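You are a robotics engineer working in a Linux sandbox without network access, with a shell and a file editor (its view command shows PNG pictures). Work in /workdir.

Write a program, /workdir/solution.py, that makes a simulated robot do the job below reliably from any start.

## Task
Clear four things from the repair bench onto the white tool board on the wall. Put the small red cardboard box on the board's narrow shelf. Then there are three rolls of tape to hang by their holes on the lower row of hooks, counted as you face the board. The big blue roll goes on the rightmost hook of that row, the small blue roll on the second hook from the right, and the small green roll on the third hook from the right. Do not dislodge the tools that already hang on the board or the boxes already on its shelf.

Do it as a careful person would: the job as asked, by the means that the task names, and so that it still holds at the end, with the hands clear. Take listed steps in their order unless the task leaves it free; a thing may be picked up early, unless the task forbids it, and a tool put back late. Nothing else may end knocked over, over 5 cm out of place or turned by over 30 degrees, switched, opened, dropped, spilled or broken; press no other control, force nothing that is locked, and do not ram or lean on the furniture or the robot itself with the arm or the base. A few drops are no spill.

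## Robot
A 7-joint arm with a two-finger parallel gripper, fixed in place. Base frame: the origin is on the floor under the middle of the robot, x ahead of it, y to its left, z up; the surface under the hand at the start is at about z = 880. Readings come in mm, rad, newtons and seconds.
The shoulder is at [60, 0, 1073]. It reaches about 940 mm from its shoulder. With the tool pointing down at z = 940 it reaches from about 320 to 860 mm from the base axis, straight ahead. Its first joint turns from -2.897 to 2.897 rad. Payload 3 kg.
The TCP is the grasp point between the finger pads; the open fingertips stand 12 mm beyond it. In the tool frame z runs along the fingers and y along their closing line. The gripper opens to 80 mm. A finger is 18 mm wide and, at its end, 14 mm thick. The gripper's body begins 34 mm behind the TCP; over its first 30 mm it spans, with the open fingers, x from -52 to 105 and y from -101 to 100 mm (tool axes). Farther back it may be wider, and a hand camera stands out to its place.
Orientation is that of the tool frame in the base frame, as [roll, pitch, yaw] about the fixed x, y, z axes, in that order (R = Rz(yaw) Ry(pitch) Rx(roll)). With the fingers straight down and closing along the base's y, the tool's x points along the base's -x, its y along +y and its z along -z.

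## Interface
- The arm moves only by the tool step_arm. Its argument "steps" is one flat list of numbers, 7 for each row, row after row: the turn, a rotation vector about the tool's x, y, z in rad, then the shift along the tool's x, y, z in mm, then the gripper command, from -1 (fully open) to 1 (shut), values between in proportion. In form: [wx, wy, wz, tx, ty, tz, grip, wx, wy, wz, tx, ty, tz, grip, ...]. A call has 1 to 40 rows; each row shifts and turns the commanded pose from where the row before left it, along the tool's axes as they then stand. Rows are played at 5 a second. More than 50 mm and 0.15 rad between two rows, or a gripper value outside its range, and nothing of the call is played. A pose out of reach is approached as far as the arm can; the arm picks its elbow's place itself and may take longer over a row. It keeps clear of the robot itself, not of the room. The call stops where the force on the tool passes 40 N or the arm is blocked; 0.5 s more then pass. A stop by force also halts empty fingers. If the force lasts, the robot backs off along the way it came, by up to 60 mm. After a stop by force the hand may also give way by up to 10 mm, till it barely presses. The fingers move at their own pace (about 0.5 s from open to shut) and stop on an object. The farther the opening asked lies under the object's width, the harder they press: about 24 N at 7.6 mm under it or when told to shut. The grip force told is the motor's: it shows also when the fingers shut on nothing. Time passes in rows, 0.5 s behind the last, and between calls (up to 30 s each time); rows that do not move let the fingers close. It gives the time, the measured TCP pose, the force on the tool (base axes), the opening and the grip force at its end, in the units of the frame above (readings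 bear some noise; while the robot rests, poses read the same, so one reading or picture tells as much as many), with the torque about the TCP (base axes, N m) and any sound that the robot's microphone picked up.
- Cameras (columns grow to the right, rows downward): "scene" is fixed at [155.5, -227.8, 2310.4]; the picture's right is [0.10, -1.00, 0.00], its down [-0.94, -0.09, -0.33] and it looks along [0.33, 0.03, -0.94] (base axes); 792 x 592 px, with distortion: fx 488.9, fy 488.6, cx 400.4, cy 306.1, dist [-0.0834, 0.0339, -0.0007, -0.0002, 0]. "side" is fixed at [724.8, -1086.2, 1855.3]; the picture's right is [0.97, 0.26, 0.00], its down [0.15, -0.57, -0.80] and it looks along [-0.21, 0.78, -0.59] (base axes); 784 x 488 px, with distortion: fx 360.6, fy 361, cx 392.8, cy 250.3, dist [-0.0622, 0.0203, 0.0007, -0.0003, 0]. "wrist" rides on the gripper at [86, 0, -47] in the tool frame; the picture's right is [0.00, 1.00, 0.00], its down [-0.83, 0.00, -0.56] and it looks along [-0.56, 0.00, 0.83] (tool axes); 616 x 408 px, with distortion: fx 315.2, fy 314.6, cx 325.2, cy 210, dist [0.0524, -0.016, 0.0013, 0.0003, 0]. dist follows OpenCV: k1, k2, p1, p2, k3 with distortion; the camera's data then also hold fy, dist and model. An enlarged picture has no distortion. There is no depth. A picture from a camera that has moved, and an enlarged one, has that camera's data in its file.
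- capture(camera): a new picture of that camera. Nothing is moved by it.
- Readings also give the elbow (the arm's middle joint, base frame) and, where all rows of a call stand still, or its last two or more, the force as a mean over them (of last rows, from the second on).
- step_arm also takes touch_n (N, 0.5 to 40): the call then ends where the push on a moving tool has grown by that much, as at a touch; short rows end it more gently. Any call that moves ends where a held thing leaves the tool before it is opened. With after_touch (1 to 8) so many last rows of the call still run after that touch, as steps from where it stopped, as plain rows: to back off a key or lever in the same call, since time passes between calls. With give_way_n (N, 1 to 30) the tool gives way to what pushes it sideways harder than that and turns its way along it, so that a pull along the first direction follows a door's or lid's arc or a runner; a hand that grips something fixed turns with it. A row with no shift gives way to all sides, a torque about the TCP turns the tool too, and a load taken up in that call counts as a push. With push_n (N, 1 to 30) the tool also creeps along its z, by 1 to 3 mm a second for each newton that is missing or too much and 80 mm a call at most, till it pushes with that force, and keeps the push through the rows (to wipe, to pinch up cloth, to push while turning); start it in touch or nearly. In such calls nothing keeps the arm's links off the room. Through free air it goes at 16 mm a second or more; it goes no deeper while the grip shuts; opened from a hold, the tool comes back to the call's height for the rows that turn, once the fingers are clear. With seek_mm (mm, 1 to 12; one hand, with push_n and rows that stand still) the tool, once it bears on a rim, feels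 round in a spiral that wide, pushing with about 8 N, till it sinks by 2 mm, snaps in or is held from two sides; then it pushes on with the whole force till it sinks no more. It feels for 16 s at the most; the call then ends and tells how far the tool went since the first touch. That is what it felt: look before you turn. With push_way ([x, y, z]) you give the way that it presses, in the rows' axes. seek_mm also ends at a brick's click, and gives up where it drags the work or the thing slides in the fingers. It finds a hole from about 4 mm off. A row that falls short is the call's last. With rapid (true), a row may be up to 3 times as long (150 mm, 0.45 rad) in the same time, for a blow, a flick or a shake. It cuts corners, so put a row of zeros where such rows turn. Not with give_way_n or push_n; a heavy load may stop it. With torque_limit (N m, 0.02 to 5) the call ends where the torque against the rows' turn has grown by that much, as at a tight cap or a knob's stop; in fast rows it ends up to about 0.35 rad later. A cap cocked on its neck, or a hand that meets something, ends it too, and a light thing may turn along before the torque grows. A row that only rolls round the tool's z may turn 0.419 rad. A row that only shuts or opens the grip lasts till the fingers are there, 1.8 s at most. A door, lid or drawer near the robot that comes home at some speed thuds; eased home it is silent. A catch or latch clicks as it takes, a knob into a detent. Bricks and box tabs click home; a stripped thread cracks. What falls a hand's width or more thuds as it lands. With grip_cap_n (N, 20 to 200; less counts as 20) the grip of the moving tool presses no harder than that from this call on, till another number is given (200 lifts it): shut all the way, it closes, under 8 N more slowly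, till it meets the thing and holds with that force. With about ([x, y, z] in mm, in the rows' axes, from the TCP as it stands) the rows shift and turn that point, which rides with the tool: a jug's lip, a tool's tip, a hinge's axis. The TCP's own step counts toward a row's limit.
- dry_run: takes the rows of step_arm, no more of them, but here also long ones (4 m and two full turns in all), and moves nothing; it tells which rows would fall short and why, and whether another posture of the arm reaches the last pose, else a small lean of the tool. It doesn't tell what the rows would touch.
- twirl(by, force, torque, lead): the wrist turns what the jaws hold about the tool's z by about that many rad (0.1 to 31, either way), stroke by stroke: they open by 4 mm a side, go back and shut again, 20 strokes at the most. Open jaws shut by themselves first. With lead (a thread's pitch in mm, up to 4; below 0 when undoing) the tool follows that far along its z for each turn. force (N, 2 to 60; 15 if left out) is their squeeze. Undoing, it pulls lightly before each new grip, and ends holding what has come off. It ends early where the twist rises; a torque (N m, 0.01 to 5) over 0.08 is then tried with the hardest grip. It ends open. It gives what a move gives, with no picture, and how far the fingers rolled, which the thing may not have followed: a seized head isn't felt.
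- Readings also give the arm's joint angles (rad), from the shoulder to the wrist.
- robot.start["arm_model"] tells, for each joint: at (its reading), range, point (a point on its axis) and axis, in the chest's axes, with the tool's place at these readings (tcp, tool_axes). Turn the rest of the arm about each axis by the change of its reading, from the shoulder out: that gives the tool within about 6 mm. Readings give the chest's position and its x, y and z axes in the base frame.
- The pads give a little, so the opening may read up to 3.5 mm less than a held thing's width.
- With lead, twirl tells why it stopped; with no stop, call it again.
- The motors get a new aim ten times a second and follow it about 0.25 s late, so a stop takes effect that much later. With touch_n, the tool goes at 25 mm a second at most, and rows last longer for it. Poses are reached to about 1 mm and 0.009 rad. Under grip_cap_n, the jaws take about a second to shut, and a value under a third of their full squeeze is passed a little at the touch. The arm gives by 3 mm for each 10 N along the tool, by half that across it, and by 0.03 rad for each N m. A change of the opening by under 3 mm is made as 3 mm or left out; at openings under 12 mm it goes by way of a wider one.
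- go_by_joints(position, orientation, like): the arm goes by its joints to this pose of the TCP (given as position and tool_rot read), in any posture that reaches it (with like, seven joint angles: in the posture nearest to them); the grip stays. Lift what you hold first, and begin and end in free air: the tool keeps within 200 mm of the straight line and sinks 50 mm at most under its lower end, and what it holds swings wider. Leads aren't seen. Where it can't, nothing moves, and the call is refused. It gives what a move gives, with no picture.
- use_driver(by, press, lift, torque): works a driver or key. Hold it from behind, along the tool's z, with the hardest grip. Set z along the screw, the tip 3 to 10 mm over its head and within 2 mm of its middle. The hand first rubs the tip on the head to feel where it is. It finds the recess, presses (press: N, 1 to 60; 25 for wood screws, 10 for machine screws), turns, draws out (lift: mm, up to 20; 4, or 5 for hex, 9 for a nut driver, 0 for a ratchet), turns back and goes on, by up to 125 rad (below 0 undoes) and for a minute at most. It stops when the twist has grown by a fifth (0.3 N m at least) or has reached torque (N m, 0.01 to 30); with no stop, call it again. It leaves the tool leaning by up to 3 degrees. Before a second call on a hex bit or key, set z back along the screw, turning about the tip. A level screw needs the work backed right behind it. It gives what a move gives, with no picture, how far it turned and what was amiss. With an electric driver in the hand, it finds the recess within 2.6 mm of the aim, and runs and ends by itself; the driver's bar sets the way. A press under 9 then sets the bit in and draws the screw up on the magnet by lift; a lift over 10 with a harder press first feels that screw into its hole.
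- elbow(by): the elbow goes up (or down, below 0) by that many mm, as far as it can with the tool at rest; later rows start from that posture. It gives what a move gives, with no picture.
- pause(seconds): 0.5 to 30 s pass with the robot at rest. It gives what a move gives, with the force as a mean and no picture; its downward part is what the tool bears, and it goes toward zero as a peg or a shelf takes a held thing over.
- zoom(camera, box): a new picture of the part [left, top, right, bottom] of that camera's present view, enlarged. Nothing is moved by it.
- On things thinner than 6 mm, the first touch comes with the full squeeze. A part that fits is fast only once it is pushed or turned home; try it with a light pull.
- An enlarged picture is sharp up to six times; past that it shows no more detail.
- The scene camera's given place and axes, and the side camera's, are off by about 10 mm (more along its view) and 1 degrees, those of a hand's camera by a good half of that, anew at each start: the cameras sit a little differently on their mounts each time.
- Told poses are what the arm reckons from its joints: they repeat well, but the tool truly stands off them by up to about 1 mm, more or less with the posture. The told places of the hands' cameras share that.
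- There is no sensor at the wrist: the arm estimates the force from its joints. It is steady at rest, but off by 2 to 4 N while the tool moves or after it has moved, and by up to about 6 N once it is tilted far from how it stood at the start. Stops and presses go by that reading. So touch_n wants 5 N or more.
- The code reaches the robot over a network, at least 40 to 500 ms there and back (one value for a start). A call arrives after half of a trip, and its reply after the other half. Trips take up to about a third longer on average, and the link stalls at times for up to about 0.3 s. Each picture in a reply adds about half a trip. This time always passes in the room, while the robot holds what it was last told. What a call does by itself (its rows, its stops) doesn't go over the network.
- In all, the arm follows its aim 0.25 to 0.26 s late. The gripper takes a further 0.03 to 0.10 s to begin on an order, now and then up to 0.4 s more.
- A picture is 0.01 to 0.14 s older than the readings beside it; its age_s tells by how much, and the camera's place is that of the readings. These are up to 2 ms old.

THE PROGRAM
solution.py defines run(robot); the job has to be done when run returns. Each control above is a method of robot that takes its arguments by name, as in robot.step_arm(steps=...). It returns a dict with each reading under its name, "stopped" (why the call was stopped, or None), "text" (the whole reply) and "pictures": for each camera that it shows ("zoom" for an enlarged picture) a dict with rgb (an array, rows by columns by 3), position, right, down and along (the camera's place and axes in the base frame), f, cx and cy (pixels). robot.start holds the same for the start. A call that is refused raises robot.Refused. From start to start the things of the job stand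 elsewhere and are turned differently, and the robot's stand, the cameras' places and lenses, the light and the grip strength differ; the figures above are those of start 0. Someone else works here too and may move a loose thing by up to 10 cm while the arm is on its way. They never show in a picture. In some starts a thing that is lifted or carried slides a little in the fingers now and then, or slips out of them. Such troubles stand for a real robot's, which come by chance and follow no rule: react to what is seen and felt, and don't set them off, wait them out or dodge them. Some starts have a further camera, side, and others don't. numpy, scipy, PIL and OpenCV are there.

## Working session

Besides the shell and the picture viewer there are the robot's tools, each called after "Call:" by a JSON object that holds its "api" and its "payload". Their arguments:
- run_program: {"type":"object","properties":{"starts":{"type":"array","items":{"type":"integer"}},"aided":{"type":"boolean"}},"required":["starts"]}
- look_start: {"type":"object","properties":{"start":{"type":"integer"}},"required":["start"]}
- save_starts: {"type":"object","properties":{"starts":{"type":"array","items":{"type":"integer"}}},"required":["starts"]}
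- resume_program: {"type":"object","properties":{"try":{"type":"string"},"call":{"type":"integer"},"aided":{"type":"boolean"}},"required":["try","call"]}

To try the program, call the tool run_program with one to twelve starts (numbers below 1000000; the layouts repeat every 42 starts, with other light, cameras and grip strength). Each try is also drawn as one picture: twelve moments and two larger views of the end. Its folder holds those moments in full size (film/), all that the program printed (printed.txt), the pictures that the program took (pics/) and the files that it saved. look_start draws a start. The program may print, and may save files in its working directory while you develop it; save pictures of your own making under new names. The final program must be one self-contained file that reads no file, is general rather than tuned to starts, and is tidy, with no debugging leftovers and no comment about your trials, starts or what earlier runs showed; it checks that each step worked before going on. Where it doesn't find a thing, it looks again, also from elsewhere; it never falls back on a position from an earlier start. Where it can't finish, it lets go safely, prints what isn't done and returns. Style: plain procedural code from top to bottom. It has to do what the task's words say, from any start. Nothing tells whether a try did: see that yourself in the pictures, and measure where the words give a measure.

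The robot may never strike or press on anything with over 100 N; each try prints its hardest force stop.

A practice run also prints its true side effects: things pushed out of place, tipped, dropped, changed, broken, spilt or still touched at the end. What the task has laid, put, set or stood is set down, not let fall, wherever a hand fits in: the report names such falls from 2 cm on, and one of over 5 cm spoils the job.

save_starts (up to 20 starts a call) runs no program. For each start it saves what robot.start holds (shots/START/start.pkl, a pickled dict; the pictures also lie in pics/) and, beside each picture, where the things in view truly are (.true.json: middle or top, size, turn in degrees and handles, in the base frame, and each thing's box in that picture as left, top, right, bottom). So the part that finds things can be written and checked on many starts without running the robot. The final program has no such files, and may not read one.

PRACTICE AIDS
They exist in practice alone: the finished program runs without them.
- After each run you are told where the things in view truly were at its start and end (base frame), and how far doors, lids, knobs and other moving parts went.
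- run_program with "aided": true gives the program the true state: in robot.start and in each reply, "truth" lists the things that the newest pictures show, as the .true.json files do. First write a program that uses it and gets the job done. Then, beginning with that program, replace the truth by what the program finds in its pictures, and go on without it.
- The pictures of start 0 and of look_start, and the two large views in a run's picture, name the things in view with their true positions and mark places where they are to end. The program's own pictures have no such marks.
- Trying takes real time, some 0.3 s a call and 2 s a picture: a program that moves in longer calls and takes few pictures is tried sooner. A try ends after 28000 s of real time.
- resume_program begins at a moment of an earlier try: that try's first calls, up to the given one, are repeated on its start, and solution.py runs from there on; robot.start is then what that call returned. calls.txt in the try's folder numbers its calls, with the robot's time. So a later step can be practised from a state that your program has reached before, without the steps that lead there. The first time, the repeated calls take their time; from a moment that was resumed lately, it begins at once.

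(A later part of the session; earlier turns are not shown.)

```bash
cd /workdir; cat > tab.py <<'E'
import json, numpy as np, sys, glob
for i in sorted(int(d.split('/')[1]) for d in glob.glob('shots/*')):
    seen={}
    for f in glob.glob(f'shots/{i}/pics/*.true.json'):
        for t in json.load(open(f))['things']:
            seen[(t['name'],tuple(t.get('centre',t.get('top'))))]=t
    sh=[t for t in seen.values() if t['name']=='tool board shelf'][0]
    a=np.radians(sh['yaw']+90); n=np.array([np.cos(a),np.sin(a)]); l=np.array([-n[1],n[0]]); o=np.array(sh['top'][:2])
    f=lambda p:(int(round((np.array(p[:2])-o)@n)),int(round((np.array(p[:2])-o)@l)))
    s=f'{i} yaw {sh["yaw"]+90} ncam {len(glob.glob(f"shots/{i}/pics/*.true.json"))} robot {f([0,0])} '
    for k,t in sorted(seen.items()):
        if 'tape' in k[0] or 'fret wire' in k[0]: s+=f'{k[0][:4]} {f(k[1])} '+(f"{t['yaw']-sh['yaw']-90} " if 'fret' in k[0] else '')
    for k,t in sorted(seen.items()):
        if 'screw box' in k[0] or 'sleev' in k[0]: s+=f'{k[0][:2]} {f(k[1])} '
    print(s)
    if i==0:
        pass
allt={}
for f in glob.glob('shots/*/pics/*.true.json'):
    th=json.load(open(f))['things']
    sh=[t for t in th if t['name']=='tool board shelf'][0]
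    a=np.radians(sh['yaw']+90); n=np.array([np.cos(a),np.sin(a)]); l=np.array([-n[1],n[0]]); o=np.array(sh['top'][:2])
    for t in th:
        p=np.array(t.get('centre',t.get('top')))
        q=(int(round((p[:2]-o)@n/10))*10,int(round((p[:2]-o)@l/10))*10,int(p[2]))
        if 'fret wire' in t['name']: continue
        allt.setdefault((t['name'],q),(t.get('size'),t.get('yaw',0)-sh['yaw']-90,t.get('foot_top_z')))
for k,v in sorted(allt.items()): print(k,v)
E
python3 tab.py
python3 -c "
import cv2, numpy as np
a=cv2.imread('shots/9/pics/000_scene.png')[0:500,480:792]
b=cv2.imread('shots/2/pics/000_scene.png')[0:260,40:600]
cv2.imwrite('pics/a.png',cv2.resize(a,None,fx=2.5,fy=2.5,interpolation=cv2.INTER_CUBIC))
cv2.imwrite('pics/b.png',cv2.resize(b,None,fx=3,fy=3,interpolation=cv2.INTER_CUBIC))
"
```

```text
0 yaw 0.0 ncam 3 robot (-827, 20) fret (-425, -418) -152.0 insu (-537, -420) insu (-537, -310) mask (-497, -620) sc (0, -20) sc (0, 52) sl (0, 150) 
1 yaw 45.0 ncam 3 robot (-827, 20) fret (-462, -509) -159.0 insu (-537, -310) insu (-537, -420) mask (-497, -620) 
2 yaw 0.0 ncam 3 robot (-827, -80) fret (-433, -366) 173.0 insu (-537, -420) insu (-537, -310) mask (-497, -620) sc (0, -20) sc (0, 52) 
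3 yaw 45.0 ncam 3 robot (-827, -180) fret (-441, -452) -80.0 insu (-537, -310) insu (-537, -421) mask (-497, -620) 
4 yaw 45.0 ncam 3 robot (-827, -80) fret (-462, -382) 133.0 insu (-544, -309) insu (-537, -419) mask (-496, -619) 
5 yaw 0.0 ncam 3 robot (-827, -80) fret (-398, -483) 90.0 insu (-537, -420) insu (-537, -310) mask (-497, -620) sc (0, -20) sc (0, 52) 
6 yaw 45.0 ncam 3 robot (-827, -80) fret (-438, -384) -143.0 insu (-537, -310) insu (-537, -419) mask (-496, -619) 
7 yaw 45.0 ncam 3 robot (-877, -231) fret (-454, -341) -29.0 insu (-537, -310) insu (-537, -421) mask (-497, -620) 
8 yaw 0.0 ncam 3 robot (-827, -130) fret (-428, -402) 134.0 insu (-537, -420) insu (-537, -310) mask (-497, -620) sc (0, -20) sc (0, 52) Traceback (most recent call last):
  File "/workdir/tab.py", line 7, in <module>
    sh=[t for t in seen.values() if t['name']=='tool board shelf'][0]
       ~~~~~~~~~~~~~~~~~~~~~~~~~~~~~~~~~~~~~~~~~~~~~~~~~~~~~~~~~~~^^^
IndexError: list index out of range
```

View /workdir/pics/a.png

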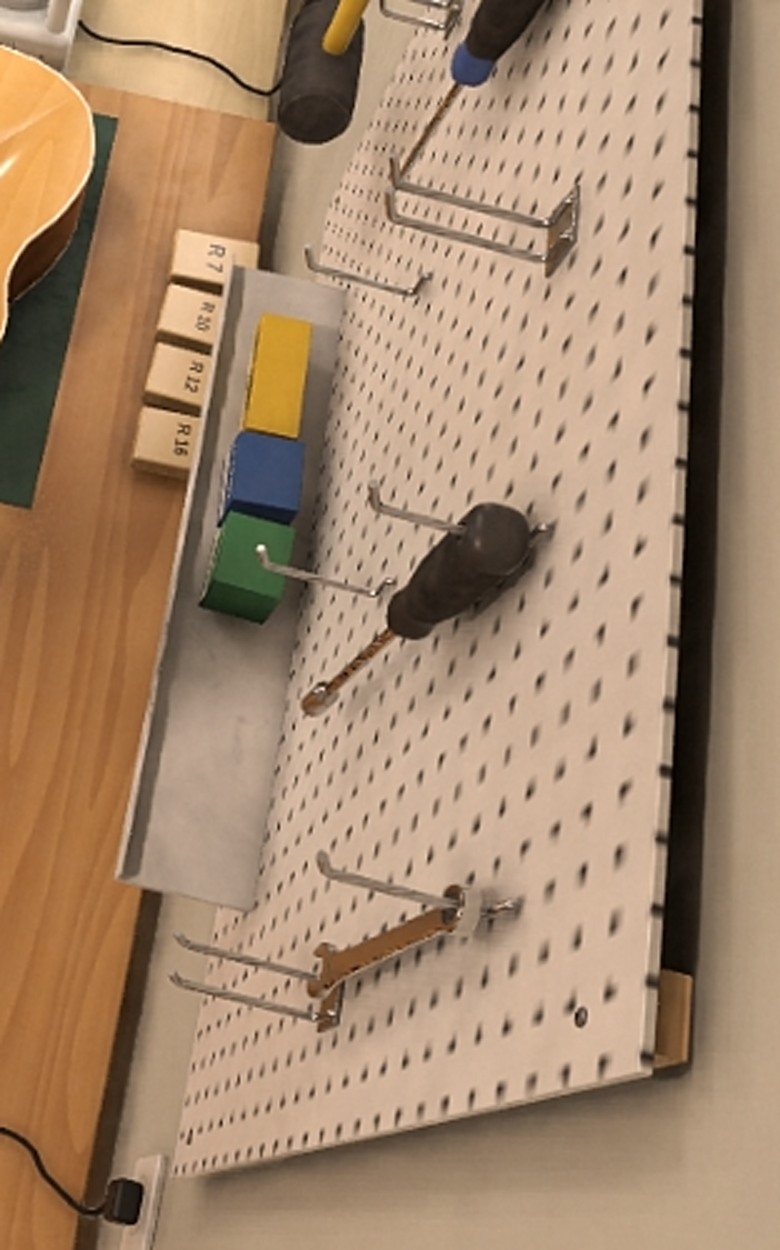

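View /workdir/pics/b.png

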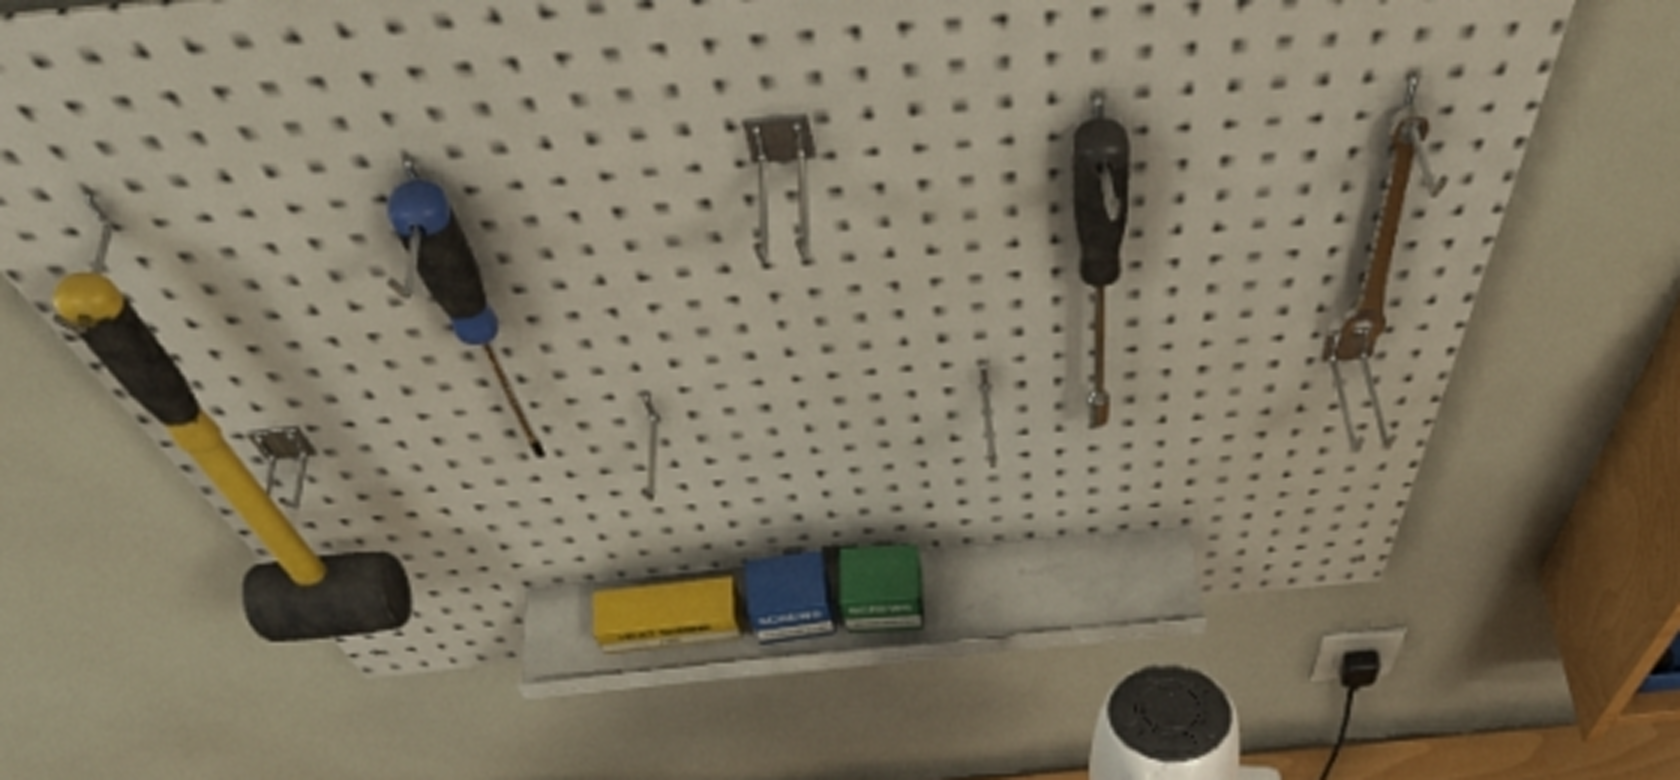

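```bash
cd /workdir; cat > tab.py <<'E'
import json, numpy as np, sys, glob
def frame(th):
    for t in th:
        if t['name']=='bottom third tool board hook':
            a=np.radians(t['yaw']+90); n=np.array([np.cos(a),np.sin(a)]); l=np.array([-n[1],n[0]]); o=np.array(t['top'][:2])+n*1+l*114
            return o,n,l,t['yaw']+90
allt={}
for i in sorted(int(d.split('/')[1]) for d in glob.glob('shots/*')):
    seen={}
    for f in glob.glob(f'shots/{i}/pics/*.true.json'):
        for t in json.load(open(f))['things']:
            seen[(t['name'],tuple(t.get('centre',t.get('top'))))]=t
    o,n,l,yaw=frame(seen.values())
    f=lambda p:(int(round((np.array(p[:2])-o)@n)),int(round((np.array(p[:2])-o)@l)))
    s=f'{i} yaw {yaw} ncam {len(glob.glob(f"shots/{i}/pics/*.true.json"))} robot {f([0,0])} '
    for k,t in sorted(seen.items()):
        if 'tape' in k[0] or 'fret wire' in k[0]: s+=f'{k[0][:4]} {f(k[1])} '+(f"{t['yaw']-yaw} {t['tilt']} " if 'fret' in k[0] else '')
    for k,t in sorted(seen.items()):
        if 'screw box' in k[0] or 'sleev' in k[0]: s+=f'{k[0][:2]} {f(k[1])} '
    print(s)
    for t in seen.values():
        p=np.array(t.get('centre',t.get('top')))
        q=(int(round((p[:2]-o)@n/10))*10,int(round((p[:2]-o)@l/10))*10,int(p[2]))
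        if 'fret wire' in t['name']: continue
        allt.setdefault((t['name'],q),(t.get('size'),t.get('yaw',0)-yaw,t.get('foot_top_z')))
for k,v in sorted(allt.items()): print(k,v)
E
python3 tab.py
```

```text
0 yaw 0.0 ncam 3 robot (-827, 20) fret (-425, -418) -152.0 0 insu (-537, -420) insu (-537, -310) mask (-497, -620) sc (0, -20) sc (0, 52) sl (0, 150) 
1 yaw 45.0 ncam 3 robot (-827, 20) fret (-462, -509) -159.0 0 insu (-537, -309) insu (-537, -419) mask (-497, -620) 
2 yaw 0.0 ncam 3 robot (-827, -80) fret (-433, -366) 173.0 0 insu (-537, -420) insu (-537, -310) mask (-497, -620) sc (0, -20) sc (0, 52) 
3 yaw 45.0 ncam 3 robot (-826, -180) fret (-440, -451) -80.0 0 insu (-536, -310) insu (-536, -420) mask (-497, -620) 
4 yaw 45.0 ncam 3 robot (-827, -80) fret (-463, -382) 133.0 90 insu (-544, -309) insu (-537, -419) mask (-497, -620) 
5 yaw 0.0 ncam 3 robot (-827, -80) fret (-398, -483) 90.0 0 insu (-537, -420) insu (-537, -310) mask (-497, -620) sc (0, -20) sc (0, 52) 
6 yaw 45.0 ncam 3 robot (-827, -80) fret (-438, -384) -143.0 0 insu (-537, -311) insu (-537, -419) mask (-497, -620) 
7 yaw 45.0 ncam 3 robot (-876, -230) fret (-454, -340) -29.0 0 insu (-536, -310) insu (-536, -420) mask (-497, -620) 
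8 yaw 0.0 ncam 3 robot (-827, -130) fret (-428, -402) 134.0 0 insu (-537, -420) insu (-537, -310) mask (-497, -620) sc (0, -20) sc (0, 52) 
9 yaw 0.0 ncam 3 robot (-827, -180) fret (-420, -383) -18.0 0 insu (-537, -420) insu (-537, -310) mask (-497, -620) sc (0, -20) sc (0, 52) 
10 yaw 0.0 ncam 3 robot (-827, -180) fret (-458, -310) 87.0 0 insu (-537, -420) insu (-537, -310) mask (-497, -620) sc (0, -20) sc (0, 52) 
11 yaw 45.0 ncam 3 robot (-876, -230) fret (-437, -406) -9.0 0 insu (-536, -310) insu (-536, -420) mask (-497, -620) 
12 yaw 0.0 ncam 3 robot (-827, -180) fret (-424, -370) -44.0 0 insu (-537, -420) insu (-537, -310) mask (-497, -620) sc (0, -20) sc (0, 52) 
13 yaw 45.0 ncam 3 robot (-827, -130) fret (-483, -354) 116.0 90 insu (-549, -307) insu (-537, -419) mask (-497, -620) 
14 yaw 45.0 ncam 3 robot (-876, -130) fret (-434, -417) -91.0 0 insu (-536, -310) insu (-537, -419) mask (-497, -620) 
15 yaw 45.0 ncam 3 robot (-826, -180) fret (-451, -296) -57.0 90 insu (-538, -311) insu (-536, -420) mask (-497, -620) 
16 yaw 0.0 ncam 3 robot (-827, -180) fret (-419, -385) -29.0 0 insu (-537, -420) insu (-537, -310) mask (-497, -620) sc (0, -20) sc (0, 52) 
17 yaw 45.0 ncam 3 robot (-876, -130) fret (-432, -460) 76.0 0 insu (-536, -310) insu (-537, -419) mask (-497, -620) 
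18 yaw 0.0 ncam 3 robot (-827, -180) fret (-511, -510) -33.0 0 insu (-537, -420) insu (-537, -310) mask (-497, -620) sc (0, -20) sc (0, 52) 
19 yaw 45.0 ncam 3 robot (-827, -80) fret (-474, -416) 90.0 0 insu (-537, -311) insu (-537, -419) mask (-497, -620) 
('a guitar string', (-350, 290, 999)) (None, 0.0, None)
('a string tuning peg', (-310, -100, 979)) (None, 0.0, None)
('b string tuning peg', (-430, -100, 979)) (None, 0.0, None)
('bottom right tool board hook', (-10, -370, 1503)) ([6.0, 42.0], -90.0, None)
('bottom second tool board hook', (0, 110, 1503)) ([6.0, 38.0], -90.0, None)
('bottom second tool board hook', (0, 120, 1503)) ([6.0, 38.0], -90.0, None)
('bottom third tool board hook', (0, -110, 1503)) ([6.0, 38.0], -90.0, None)
('boxed valve', (-60, -720, 1480)) ([30.0, 30.0, 80.0], -90.0, [1440.0, 1520.0])
('boxed valve', (-60, -690, 1480)) ([30.0, 30.0, 80.0], -90.0, [1440.0, 1520.0])
('boxed valve', (-60, -660, 1480)) ([30.0, 30.0, 80.0], -90.0, [1440.0, 1520.0])
('boxed valve', (-60, -650, 1480)) ([30.0, 30.0, 80.0], -90.0, [1440.0, 1520.0])
('clamped jack plug', (-330, -550, 921)) ([105.0, 70.0, 82.0], -90.0, [880.0, 962.0])
('d guitar string', (-360, 290, 999)) (None, 0.0, None)
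('d string tuning peg', (-310, -140, 979)) (None, 0.0, None)
('g string tuning peg', (-430, -140, 979)) (None, 0.0, None)
('g string tuning peg', (-430, -130, 979)) (None, -45.0, None)
('insulating tape', (-550, -310, 889)) ([62.0, 62.0, 19.0], 84.0, [880.0, 899.0])
('insulating tape', (-540, -420, 889)) ([62.0, 62.0, 19.0], 90.0, [880.0, 899.0])
('insulating tape', (-540, -310, 889)) ([62.0, 62.0, 19.0], 90.0, [880.0, 899.0])
('iron temperature knob', (-310, -360, 915)) (None, -45.0, None)
('low e guitar string', (-340, 290, 999)) (None, 0.0, None)
('low e tuning peg', (-310, -60, 979)) (None, 0.0, None)
('masking tape', (-500, -620, 892)) ([112.0, 112.0, 25.0], 90.0, [880.0, 905.0])
('nut driver', (30, -190, 1599)) ([229.0, 34.0, 30.0], -165.0, [1484.0, 1714.0])
('screw box', (0, -20, 1330)) ([60.0, 50.0, 45.0], -93.0, [1308.0, 1353.0])
('screw box', (0, 50, 1330)) ([60.0, 50.0, 45.0], -87.0, [1308.0, 1353.0])
('sleeving box', (0, 150, 1323)) ([110.0, 40.0, 30.0], -89.0, [1308.0, 1338.0])
('soldering iron', (-260, -280, 929)) ([186.0, 23.0, 24.0], 0.0, [914.0, 943.0])
('soldering station', (-250, -340, 922)) ([190.0, 205.0, 85.0], -90.0, [880.0, 965.0])
('soldering station switch', (-310, -410, 917)) (None, -45.0, None)
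('solvent dish', (-570, -810, 889)) ([70.0, 68.0, 18.0], -90.0, [880.0, 898.0])
('spare knob', (-60, -710, 1212)) ([22.0, 21.0, 16.0], -118.0, [1204.0, 1220.0])
('spare knob', (-60, -680, 1212)) ([22.0, 21.0, 16.0], -68.0, [1204.0, 1220.0])
('spare knob', (-20, -710, 1212)) ([22.0, 21.0, 16.0], -161.0, [1204.0, 1220.0])
('spare knob', (-20, -680, 1212)) ([22.0, 21.0, 16.0], 124.0, [1204.0, 1220.0])
('tool board shelf', (0, 0, 1308)) ([532.0, 90.0], -90.0, None)
('valve heater switch', (-480, -780, 972)) (None, -45.0, None)
('valve test button', (-480, -960, 963)) (None, -45.0, None)
('valve tester', (-430, -880, 927)) ([284.0, 204.0, 94.0], -90.0, [880.0, 974.0])
('valve type dial', (-480, -860, 969)) (None, -45.0, None)
```

```bash
mkdir -p /workdir/dev; cd /workdir; cat > dev/kin.py <<'E'
import numpy as np, cv2, pickle
from scipy.spatial.transform import Rotation as Rot
from scipy.optimize import least_squares
UP=np.array([0,0,1.])
def unit(v):
    v=np.asarray(v,float); return v/np.linalg.norm(v)
def rot(axis,a): return Rot.from_rotvec(unit(axis)*a).as_matrix()
def pose_of(r): return np.array(r['position'],float), Rot.from_euler('xyz',r['tool_rot']).as_matrix()
def frame(z,x):
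    z=unit(z); x=unit(x-z*(np.dot(x,z))); return np.column_stack([x,np.cross(z,x),z])
def make_arm(start):
    m=start['arm_model']; c=np.array(start['chest position'])
    return dict(at=np.array(m['at']),lo=np.array(m['range'])[:,0],hi=np.array(m['range'])[:,1],pt=np.array(m['point'])+c,ax=np.array([unit(a) for a in m['axis']]),tcp=np.array(m['tcp'])+c,R=np.array(m['tool_axes']).T)
def fk(arm,q):
    R=np.eye(3); t=np.zeros(3); P=[];A=[]
    for i in range(7):
        p=R@arm['pt'][i]+t; a=R@arm['ax'][i]; P.append(p);A.append(a)
        S=cv2.Rodrigues(a*(q[i]-arm['at'][i]))[0]
        R=S@R; t=S@(t-p)+p
    return R@arm['tcp']+t, R@arm['R'], np.array(P),np.array(A)
def ik(arm,p,R,q0,iters=150,margin=0.06):
    q=np.array(q0,float); lo=arm['lo']+margin; hi=arm['hi']-margin; lo[3]=0.47
    for k in range(iters):
        t,Q,P,A=fk(arm,q)
        e=np.r_[p-t,300*cv2.Rodrigues(R@Q.T)[0].ravel()]
        if np.linalg.norm(e)<0.05: break
        J=np.vstack([np.cross(A,t-P).T,300*A.T])
        dq=J.T@np.linalg.solve(J@J.T+(25+0.01*e@e)*np.eye(6),e)
        stuck=((q<=lo)&(dq<0))|((q>=hi)&(dq>0))
        if stuck.any():
            J[:,stuck]=0; dq=J.T@np.linalg.solve(J@J.T+(25+0.01*e@e)*np.eye(6),e)
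        q=np.clip(q+dq*min(1,0.3/np.abs(dq).max()),lo,hi)
    return q,np.linalg.norm(e)
def rows_to(p0,R0,p1,R1,grip,mm=40,rad=0.12):
    w=Rot.from_matrix(R0.T@R1).as_rotvec(); n=int(max(1,np.ceil(np.linalg.norm(p1-p0)/mm),np.ceil(np.linalg.norm(w)/rad)))
    out=[]
    for k in range(n):
        Rk=R0@Rot.from_rotvec(w*k/n).as_matrix()
        out.append([*(w/n),*(Rk.T@(p1-p0)/n),grip])
    return out
def flat(rows): return [float(v) for r in rows for v in r]
CAMP=np.array([86,0,-47.]); 
CAMR=np.column_stack([[0,1,0],[-0.8258,0,-0.5639],[-0.5639,0,0.8258]])
def cam_pose(eye,target,down):
    z=unit(np.array(target,float)-eye); y=unit(down-z*np.dot(down,z)); C=np.column_stack([np.cross(y,z),y,z])
    R=Rot.from_matrix(C@CAMR.T).as_matrix(); return eye-R@CAMP,R
def project(c,X):
    C=np.column_stack([c['right'],c['down'],c['along']]); Y=(np.asarray(X,float)-c['position'])@C
    x=Y[...,0]/Y[...,2]; y=Y[...,1]/Y[...,2]
    k1,k2,p1,p2,k3=c.get('dist',np.zeros(5)); r2=x*x+y*y; s=1+r2*(k1+r2*(k2+r2*k3))
    return np.stack([c['f']*(x*s+2*p1*x*y+p2*(r2+2*x*x))+c['cx'],c.get('fy',c['f'])*(y*s+p1*(r2+2*y*y)+2*p2*x*y)+c['cy']],-1)
E
cat dev/kin.py > solution.py; cat >> solution.py <<'E'
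def run(robot):
    s=robot.start; arm=make_arm(s)
    print(s.keys())
    h=[t for t in s['truth'] if t['name']=='bottom third tool board hook'][0]
    a=np.radians(h['yaw']+90); n=np.array([np.cos(a),np.sin(a),0]); l=np.cross(UP,n); o=np.array([*h['top'][:2],0])+n+114*l
    W=lambda a,b,c:o+a*n+b*l+c*UP
    r=s; log=[]
    def go(p,R):
        nonlocal r
        q,e=ik(arm,p,R,r['joint angles'])
        print('ik',q.round(2),round(e,1))
        try:
            r=robot.go_by_joints(position=[float(v) for v in p],orientation=[float(v) for v in Rot.from_matrix(R).as_euler('xyz')],like=[float(v) for v in q])
            print(r['text'])
        except robot.Refused as ex: print('refused',ex)
    def shot(tag,zooms=()):
        c=robot.capture(camera='wrist'); pic=c['pictures']['wrist']
        if not log: print(c.keys(), c['text'])
        log.append((tag,{k:v for k,v in r.items() if k!='pictures'},pic))
        for X,half in zooms:
            u,v=project(pic,X)
            u=np.clip(u,half,616-half); v=np.clip(v,half*2/3,408-half*2/3)
            z=robot.zoom(camera='wrist',box=[int(u-half),int(v-half*2/3),int(u+half),int(v+half*2/3)])
            log.append((tag+'z',{k:v for k,v in r.items() if k!='pictures'},z['pictures']['zoom']))
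            print(z['text'],z['pictures']['zoom']['rgb'].shape)
    go(*cam_pose(W(-450,-200,1450),W(45,-120,1480),UP)); shot('a')
    go(*cam_pose(W(-380,-380,1480),W(45,-114,1480),UP)); shot('b',[(W(0,-114,1503),60),(W(0,-368,1503),70)])
    go(*cam_pose(W(-350,50,1480),W(45,-114,1480),UP)); shot('c',[(W(0,-114,1503),60),(W(0,-368,1503),60),(W(0,114,1503),60)])
    go(*cam_pose(W(-280,-400,1400),W(0,-250,1350),UP)); shot('d',[(W(0,-266,1315),80),(W(0,-368,1503),80)])
    go(*cam_pose(W(-300,-200,1480),W(0,-150,1330),UP)); shot('e',[(W(0,-266,1315),80),(W(0,-40,1315),80)])
    go(*cam_pose(W(-480,-440,1200),W(-480,-440,880),n)); shot('f',[(W(-537,-310,890),60),(W(-497,-620,890),80)])
    go(*cam_pose(W(-520,-400,1100),W(-480,-400,880),n)); shot('g')
    pickle.dump(log,open('log.pkl','wb'))
E
```

```text
(no output)
```

Call:
{"api": "run_program", "payload": {"starts": [0], "aided": true}}

```text
start 0: the program ran to its end; ended at 20 s after 25 calls; force stops 0; side effects: none; picture: runs/003_start0/film.png
truly, at the start (base frame, mm): fret wire box middle [402.0, -438.0, 900.0], turned -152.0 degrees; tool board shelf top [827.0, -20.0, 1308.0], turned -90.0 degrees; insulating tape middle [290.0, -330.0, 889.0], turned 90.0 degrees; bottom second tool board hook top [826.0, 94.0, 1503.0], turned -90.0 degrees; insulating tape middle [290.0, -440.0, 889.0], turned 90.0 degrees; bottom third tool board hook top [826.0, -134.0, 1503.0], turned -90.0 degrees; masking tape middle [330.0, -640.0, 892.0], turned 90.0 degrees; bottom right tool board hook top [819.0, -388.0, 1503.0], turned -90.0 degrees; screw box middle [827.0, 32.0, 1330.0], turned -87.0 degrees; sleeving box middle [827.0, 130.0, 1323.0], turned -89.0 degrees; screw box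 middle [827.0, -40.0, 1330.0], turned -93.0 degrees; low e tuning peg middle [520.0, -75.0, 979.0], turned to -0.0 degrees (shut 0.0, open 360.0); a string tuning peg middle [520.0, -115.0, 979.0], turned to -0.0 degrees (shut 0.0, open 360.0); low e guitar string middle [483.0, 270.0, 999.0], turned to 0.0 degrees (shut -1.0, open 1.0); a guitar string middle [474.0, 270.0, 999.0], turned to 0.0 degrees (shut -1.0, open 1.0); d guitar string middle [465.0, 270.0, 999.0], turned to 0.0 degrees (shut -1.0, open 1.0)
truly, at the end (base frame, mm): fret wire box middle [402.0, -438.0, 900.0], turned -152.0 degrees; tool board shelf top [827.0, -20.0, 1308.0], turned -90.0 degrees; insulating tape middle [290.0, -330.0, 889.0], turned 90.0 degrees; bottom second tool board hook top [826.0, 94.0, 1503.0], turned -90.0 degrees; insulating tape middle [290.0, -440.0, 889.0], turned 90.0 degrees; bottom third tool board hook top [826.0, -134.0, 1503.0], turned -90.0 degrees; masking tape middle [330.0, -640.0, 892.0], turned 90.0 degrees; bottom right tool board hook top [819.0, -388.0, 1503.0], turned -90.0 degrees; clamped jack plug middle [500.0, -567.0, 921.0], turned -90.0 degrees; soldering iron middle [568.0, -297.0, 929.0], turned 0.0 degrees; soldering iron cord middle [467.0, -262.0, 886.0]; soldering station middle [573.0, -360.0, 922.0], turned -90.0 degrees; open wax tin middle [310.0, -200.0, 888.0], turned 90.0 degrees; g string tuning peg middle [400.0, -155.0, 979.0], turned to 0.0 degrees (shut 0.0, open 360.0); d string tuning peg middle [520.0, -155.0, 979.0], turned to -0.0 degrees (shut 0.0, open 360.0); b string tuning peg middle [400.0, -115.0, 979.0], turned to 0.0 degrees (shut 0.0, open 360.0)
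truly, parts that move: low e tuning peg turns from 0 (shut) to 360 (open) degrees: -0 at the start, -0 to -0 on the way, -0 at the end; a string tuning peg turns from 0 (shut) to 360 (open) degrees: -0 at the start, -0 to -0 on the way, -0 at the end; low e guitar string turns from -1 (shut) to 1 (open) degrees: 0 at the start, 0 to 0 on the way, 0 at the end; a guitar string turns from -1 (shut) to 1 (open) degrees: 0 at the start, 0 to 0 on the way, 0 at the end; d guitar string turns from -1 (shut) to 1 (open) degrees: 0 at the start, 0 to 0 on the way, 0 at the end; iron temperature knob turns from -135 (shut) to 135 (open) degrees: -0 at the start, -0 to -0 on the way, -0 at the end; g string tuning peg turns from 0 (shut) to 360 (open) degrees: 0 at the start, 0 to 0 on the way, 0 at the end; soldering station switch turns from -18 (shut) to 18 (open) degrees: -18 at the start, -18 to -18 on the way, -18 at the end
-0.37]
width: 79.9
grip_force: 0.0
joint angles: [1.95, 0.759, -2.443, 1.726, 0.534, 1.019, -0.028]
elbow: [45.9, 179.1, 1346.0]
chest position: [-0.2, 0.3, 1072.9]
chest axes: [[1.0, 0.0001, 0.0], [-0.0001, 1.0, 0.0], [0.0, 0.0, 1.0]]
5.14 times; it has an f, cx and cy of its own (411, 616, 3)
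5.16 times; it has an f, cx and cy of its own (411, 616, 3)
5.19 times; it has an f, cx and cy of its own (411, 616, 3)
ik [ 2.17 -0.52 -2.79  0.64  0.57  1.63 -1.04] 0.0
time_s: 11.8
position: [628.9, -375.8, 1430.4]
tool_rot: [-3.136, 0.819, -2.648]
wrist_force: [-0.1, 0.8, 1.1]
wrist_torque: [0.12, 0.12, 0.04]
width: 79.9
grip_force: 0.1
joint angles: [2.063, -0.522, -2.576, 0.691, 0.447, 1.59, -1.019]
elbow: [202.0, -170.8, 1312.2]
chest position: [-0.2, 0.2, 1072.9]
chest axes: [[1.0, -0.0001, 0.0001], [0.0001, 1.0, -0.0001], [-0.0001, 0.0001, 1.0]]
3.84 times; it has an f, cx and cy of its own (411, 616, 3)
3.89 times; it has an f, cx and cy of its own (411, 616, 3)
ik [ 2.24 -0.19 -2.56  0.92  0.14  1.61 -0.48] 0.0
time_s: 13.8
position: [623.8, -203.6, 1481.4]
tool_rot: [-3.138, 0.513, -2.977]
wrist_force: [-1.1, 1.9, 0.4]
wrist_torque: [-0.13, -0.05, -0.09]
width: 79.9
grip_force: 0.0
joint angles: [2.197, -0.19, -2.501, 0.927, 0.124, 1.604, -0.469]
elbow: [172.9, -72.1, 1371.1]
chest position: [-0.1, 0.2, 1072.9]
chest axes: [[1.0, 0.0002, 0.0], [-0.0002, 1.0, 0.0001], [0.0, -0.0001, 1.0]]
3.84 times; it has an f, cx and cy of its own (411, 616, 3)
3.84 times; it has an f, cx and cy of its own (411, 616, 3)
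ik [ 1.99 -0.32 -2.71  1.56 -0.52  1.76 -0.69] 0.0
time_s: 16.9
position: [391.9, -460.0, 1112.7]
tool_rot: [-3.136, -0.597, 3.136]
wrist_force: [-0.4, 1.8, -0.9]
wrist_torque: [-0.22, 0.04, 0.24]
width: 79.9
grip_force: 0.1
joint angles: [1.873, -0.34, -2.569, 1.559, -0.555, 1.772, -0.654]
elbow: [152.9, -150.1, 1347.8]
chest position: [-0.1, 0.2, 1072.9]
chest axes: [[1.0, 0.0, 0.0], [0.0, 1.0, 0.0], [0.0, 0.0, 1.0]]
5.15 times; it has an f, cx and cy of its own (411, 616, 3)
3.89 times; it has an f, cx and cy of its own (411, 616, 3)
ik [ 1.74 -0.16 -2.55  2.   -0.4   1.33 -0.64] 0.0
time_s: 19.8
position: [366.9, -419.6, 1022.7]
tool_rot: [-3.141, -0.419, 3.14]
wrist_force: [-0.3, -0.1, -1.1]
wrist_torque: [-0.03, 0.06, 0.06]
width: 79.9
grip_force: 0.1
joint angles: [1.627, -0.169, -2.428, 2.004, -0.414, 1.342, -0.627]
elbow: [120.0, -111.1, 1373.9]
chest position: [-0.1, 0.2, 1072.9]
chest axes: [[1.0, 0.0, 0.0], [0.0, 1.0, 0.0], [0.0, 0.0, 1.0]]
```

```bash
cd /workdir; ls runs/003_start0 runs/003_start0/pics; head -c 2500 runs/003_start0/printed.txt; cat runs/003_start0/calls.txt | cut -c1-200; python3 -c "
import pickle, cv2, numpy as np
L=pickle.load(open('runs/003_start0/log.pkl','rb'))
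ims=[]
for i,(t,r,p) in enumerate(L):
    im=cv2.resize(p['rgb'],(616,408)); cv2.putText(im,f'{i} {t}',(5,30),0,1,(255,0,0),2); ims.append(im)
while len(ims)%9: ims.append(ims[0]*0)
for k in range(0,len(ims),9):
    cv2.imwrite(f'pics/e{k}.png',np.vstack([np.hstack(ims[k+j*3:k+j*3+3]) for j in range(3)])[:,:,::-1])
"
```

```text
runs/003_start0:
calls.txt
film
film.png
log.pkl
pics
printed.txt
solution.py

runs/003_start0/pics:
000_scene.json
000_scene.png
000_side.json
000_side.png
000_wrist.json
000_wrist.png
002_wrist.json
002_wrist.png
004_wrist.json
004_wrist.png
006_zoom.json
006_zoom.png
007_zoom.json
007_zoom.png
009_wrist.json
009_wrist.png
010_zoom.json
010_zoom.png
011_zoom.json
011_zoom.png
012_zoom.json
012_zoom.png
015_wrist.json
015_wrist.png
016_zoom.json
016_zoom.png
017_zoom.json
017_zoom.png
019_wrist.json
019_wrist.png
020_zoom.json
020_zoom.png
021_zoom.json
021_zoom.png
024_wrist.json
024_wrist.png
025_zoom.json
025_zoom.png
026_zoom.json
026_zoom.png
028_wrist.json
028_wrist.png
dict_keys(['stopped', 'text', 'time_s', 'position', 'tool_rot', 'wrist_force', 'wrist_torque', 'width', 'grip_force', 'joint angles', 'elbow', 'chest position', 'chest axes', 'truth', 'pictures', 'arm_model'])
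ik [ 0.14 -0.7  -0.48  1.92  0.21  0.94 -0.59] 0.0
time_s: 1.8
position: [460.7, -206.4, 1499.2]
tool_rot: [-3.14, 1.028, -2.976]
wrist_force: [-1.4, 2.2, 0.5]
wrist_torque: [0.03, 0.0, -0.24]
width: 79.9
grip_force: 0.0
joint angles: [0.134, -0.698, -0.475, 1.918, 0.211, 0.949, -0.593]
elbow: [-79.9, -57.0, 1362.1]
chest position: [-0.2, 0.1, 1072.9]
chest axes: [[1.0, -0.0002, 0.0], [0.0002, 1.0, 0.0], [0.0, 0.0, 1.0]]
dict_keys(['stopped', 'text', 'taken', 'truth', 'pictures']) taken
ik [ 1.45 -0.48 -1.83  0.83  0.37  1.65 -0.97] 0.0
time_s: 5.0
position: [521.0, -353.6, 1524.3]
tool_rot: [3.14, 0.974, -2.585]
wrist_force: [-1.0, 1.7, 0.5]
wrist_torque: [0.01, -0.12, -0.09]
width: 79.9
grip_force: 0.0
joint angles: [1.442, -0.473, -1.834, 0.84, 0.38, 1.646, -0.974]
elbow: [118.1, -172.1, 1343.8]
chest position: [0.0, 0.2, 1072.9]
chest axes: [[1.0, 0.0, 0.0], [0.0, 1.0, 0.0], [0.0, 0.0, 1.0]]
5.13 times; it has an f, cx and cy of its own (411, 616, 3)
4.40 times; it has an f, cx and cy of its own (411, 616, 3)
ik [ 1.43  1.09 -2.49  1.67  1.12  1.36 -0.3 ] 0.0
time_s: 8.2
position: [557.7, -3.1, 1524.9]
tool_rot: [3.138, 0.974, 2.744]
wrist_force: [-1.1, 4.2, 1.2]
wrist_torque: [-0.2, 0.1, -0.37]
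width: 79.9
grip_force: 0.0
joint angles: [1.95, 0.759, -2.443, 1.726, 0.534, 1.019, -0.028]
elbow: [45.9, 179.1, 1346.0]
chest position: [-0.2, 0.3, 1072.9]
chest axes: [[1.0, 0.0001, 0.0], [-0.0001, 1.0, 0.0], [0.0, 0.0, 1.0]]
5.14 times; it has an f, cx and cy of its own (411, 616, 3)
5.16 times; it has an f, cx and cy of its own (411, 616, 3)
5.19 times; it has an f, cx and cy of its own (411, 616, 3)
ik [ 2.17 -0.52 -2.79  0.64  0.57  1.63 -1.04] 0.0
time_s: 11.8
position: [628.9, -375.8, 1430.4]
tool_rot: [-3.136, 0.819, -2.648]
wrist_force: [-0.1, 0.8, 1.1]
wrist_torque: [0.12, 0.12, 0.04]
width: 79.9
grip_force: 0.1
joint angles: [2.063, -0.522, -2.576, 0.691, 0.447, 1.59, -1.019]
elbow: [202.0, -170.8, 1312.2]
chest position: [-0.2, 0.2, 1072.9]
chest axes: [[1.0, -0.0001, 0.0001], [0.0001, 1.0, -0.0001], [-0.0001, 0.0001, 1.0]]
3.84 times; it has an f, cx and cy of its own (411, 616, 3)
3.89 times; it has an f, cx and cy of its own (411, 616, 3)
ik [ 2.24 -0.19 -2.56  0.92  0.14  1.61 -0.48] 0.0
time_s: 13.8
position: [623.8, -203.6, 1481.4]
too1 1.8 s go_by_joints
2 1.9 s capture
3 5.0 s go_by_joints
4 5.0 s capture
5 5.2 s zoom
6 5.4 s zoom
7 8.2 s go_by_joints
8 8.3 s capture
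9 8.5 s zoom
10 8.7 s zoom
11 8.8 s zoom
12 11.8 s go_by_joints
13 11.9 s capture
14 12.0 s zoom
15 12.2 s zoom
16 13.8 s go_by_joints
17 13.9 s capture
18 14.1 s zoom
19 14.2 s zoom
20 16.9 s go_by_joints
21 16.9 s capture
22 17.1 s zoom
23 17.4 s zoom
24 19.8 s go_by_joints
25 19.9 s capture
```

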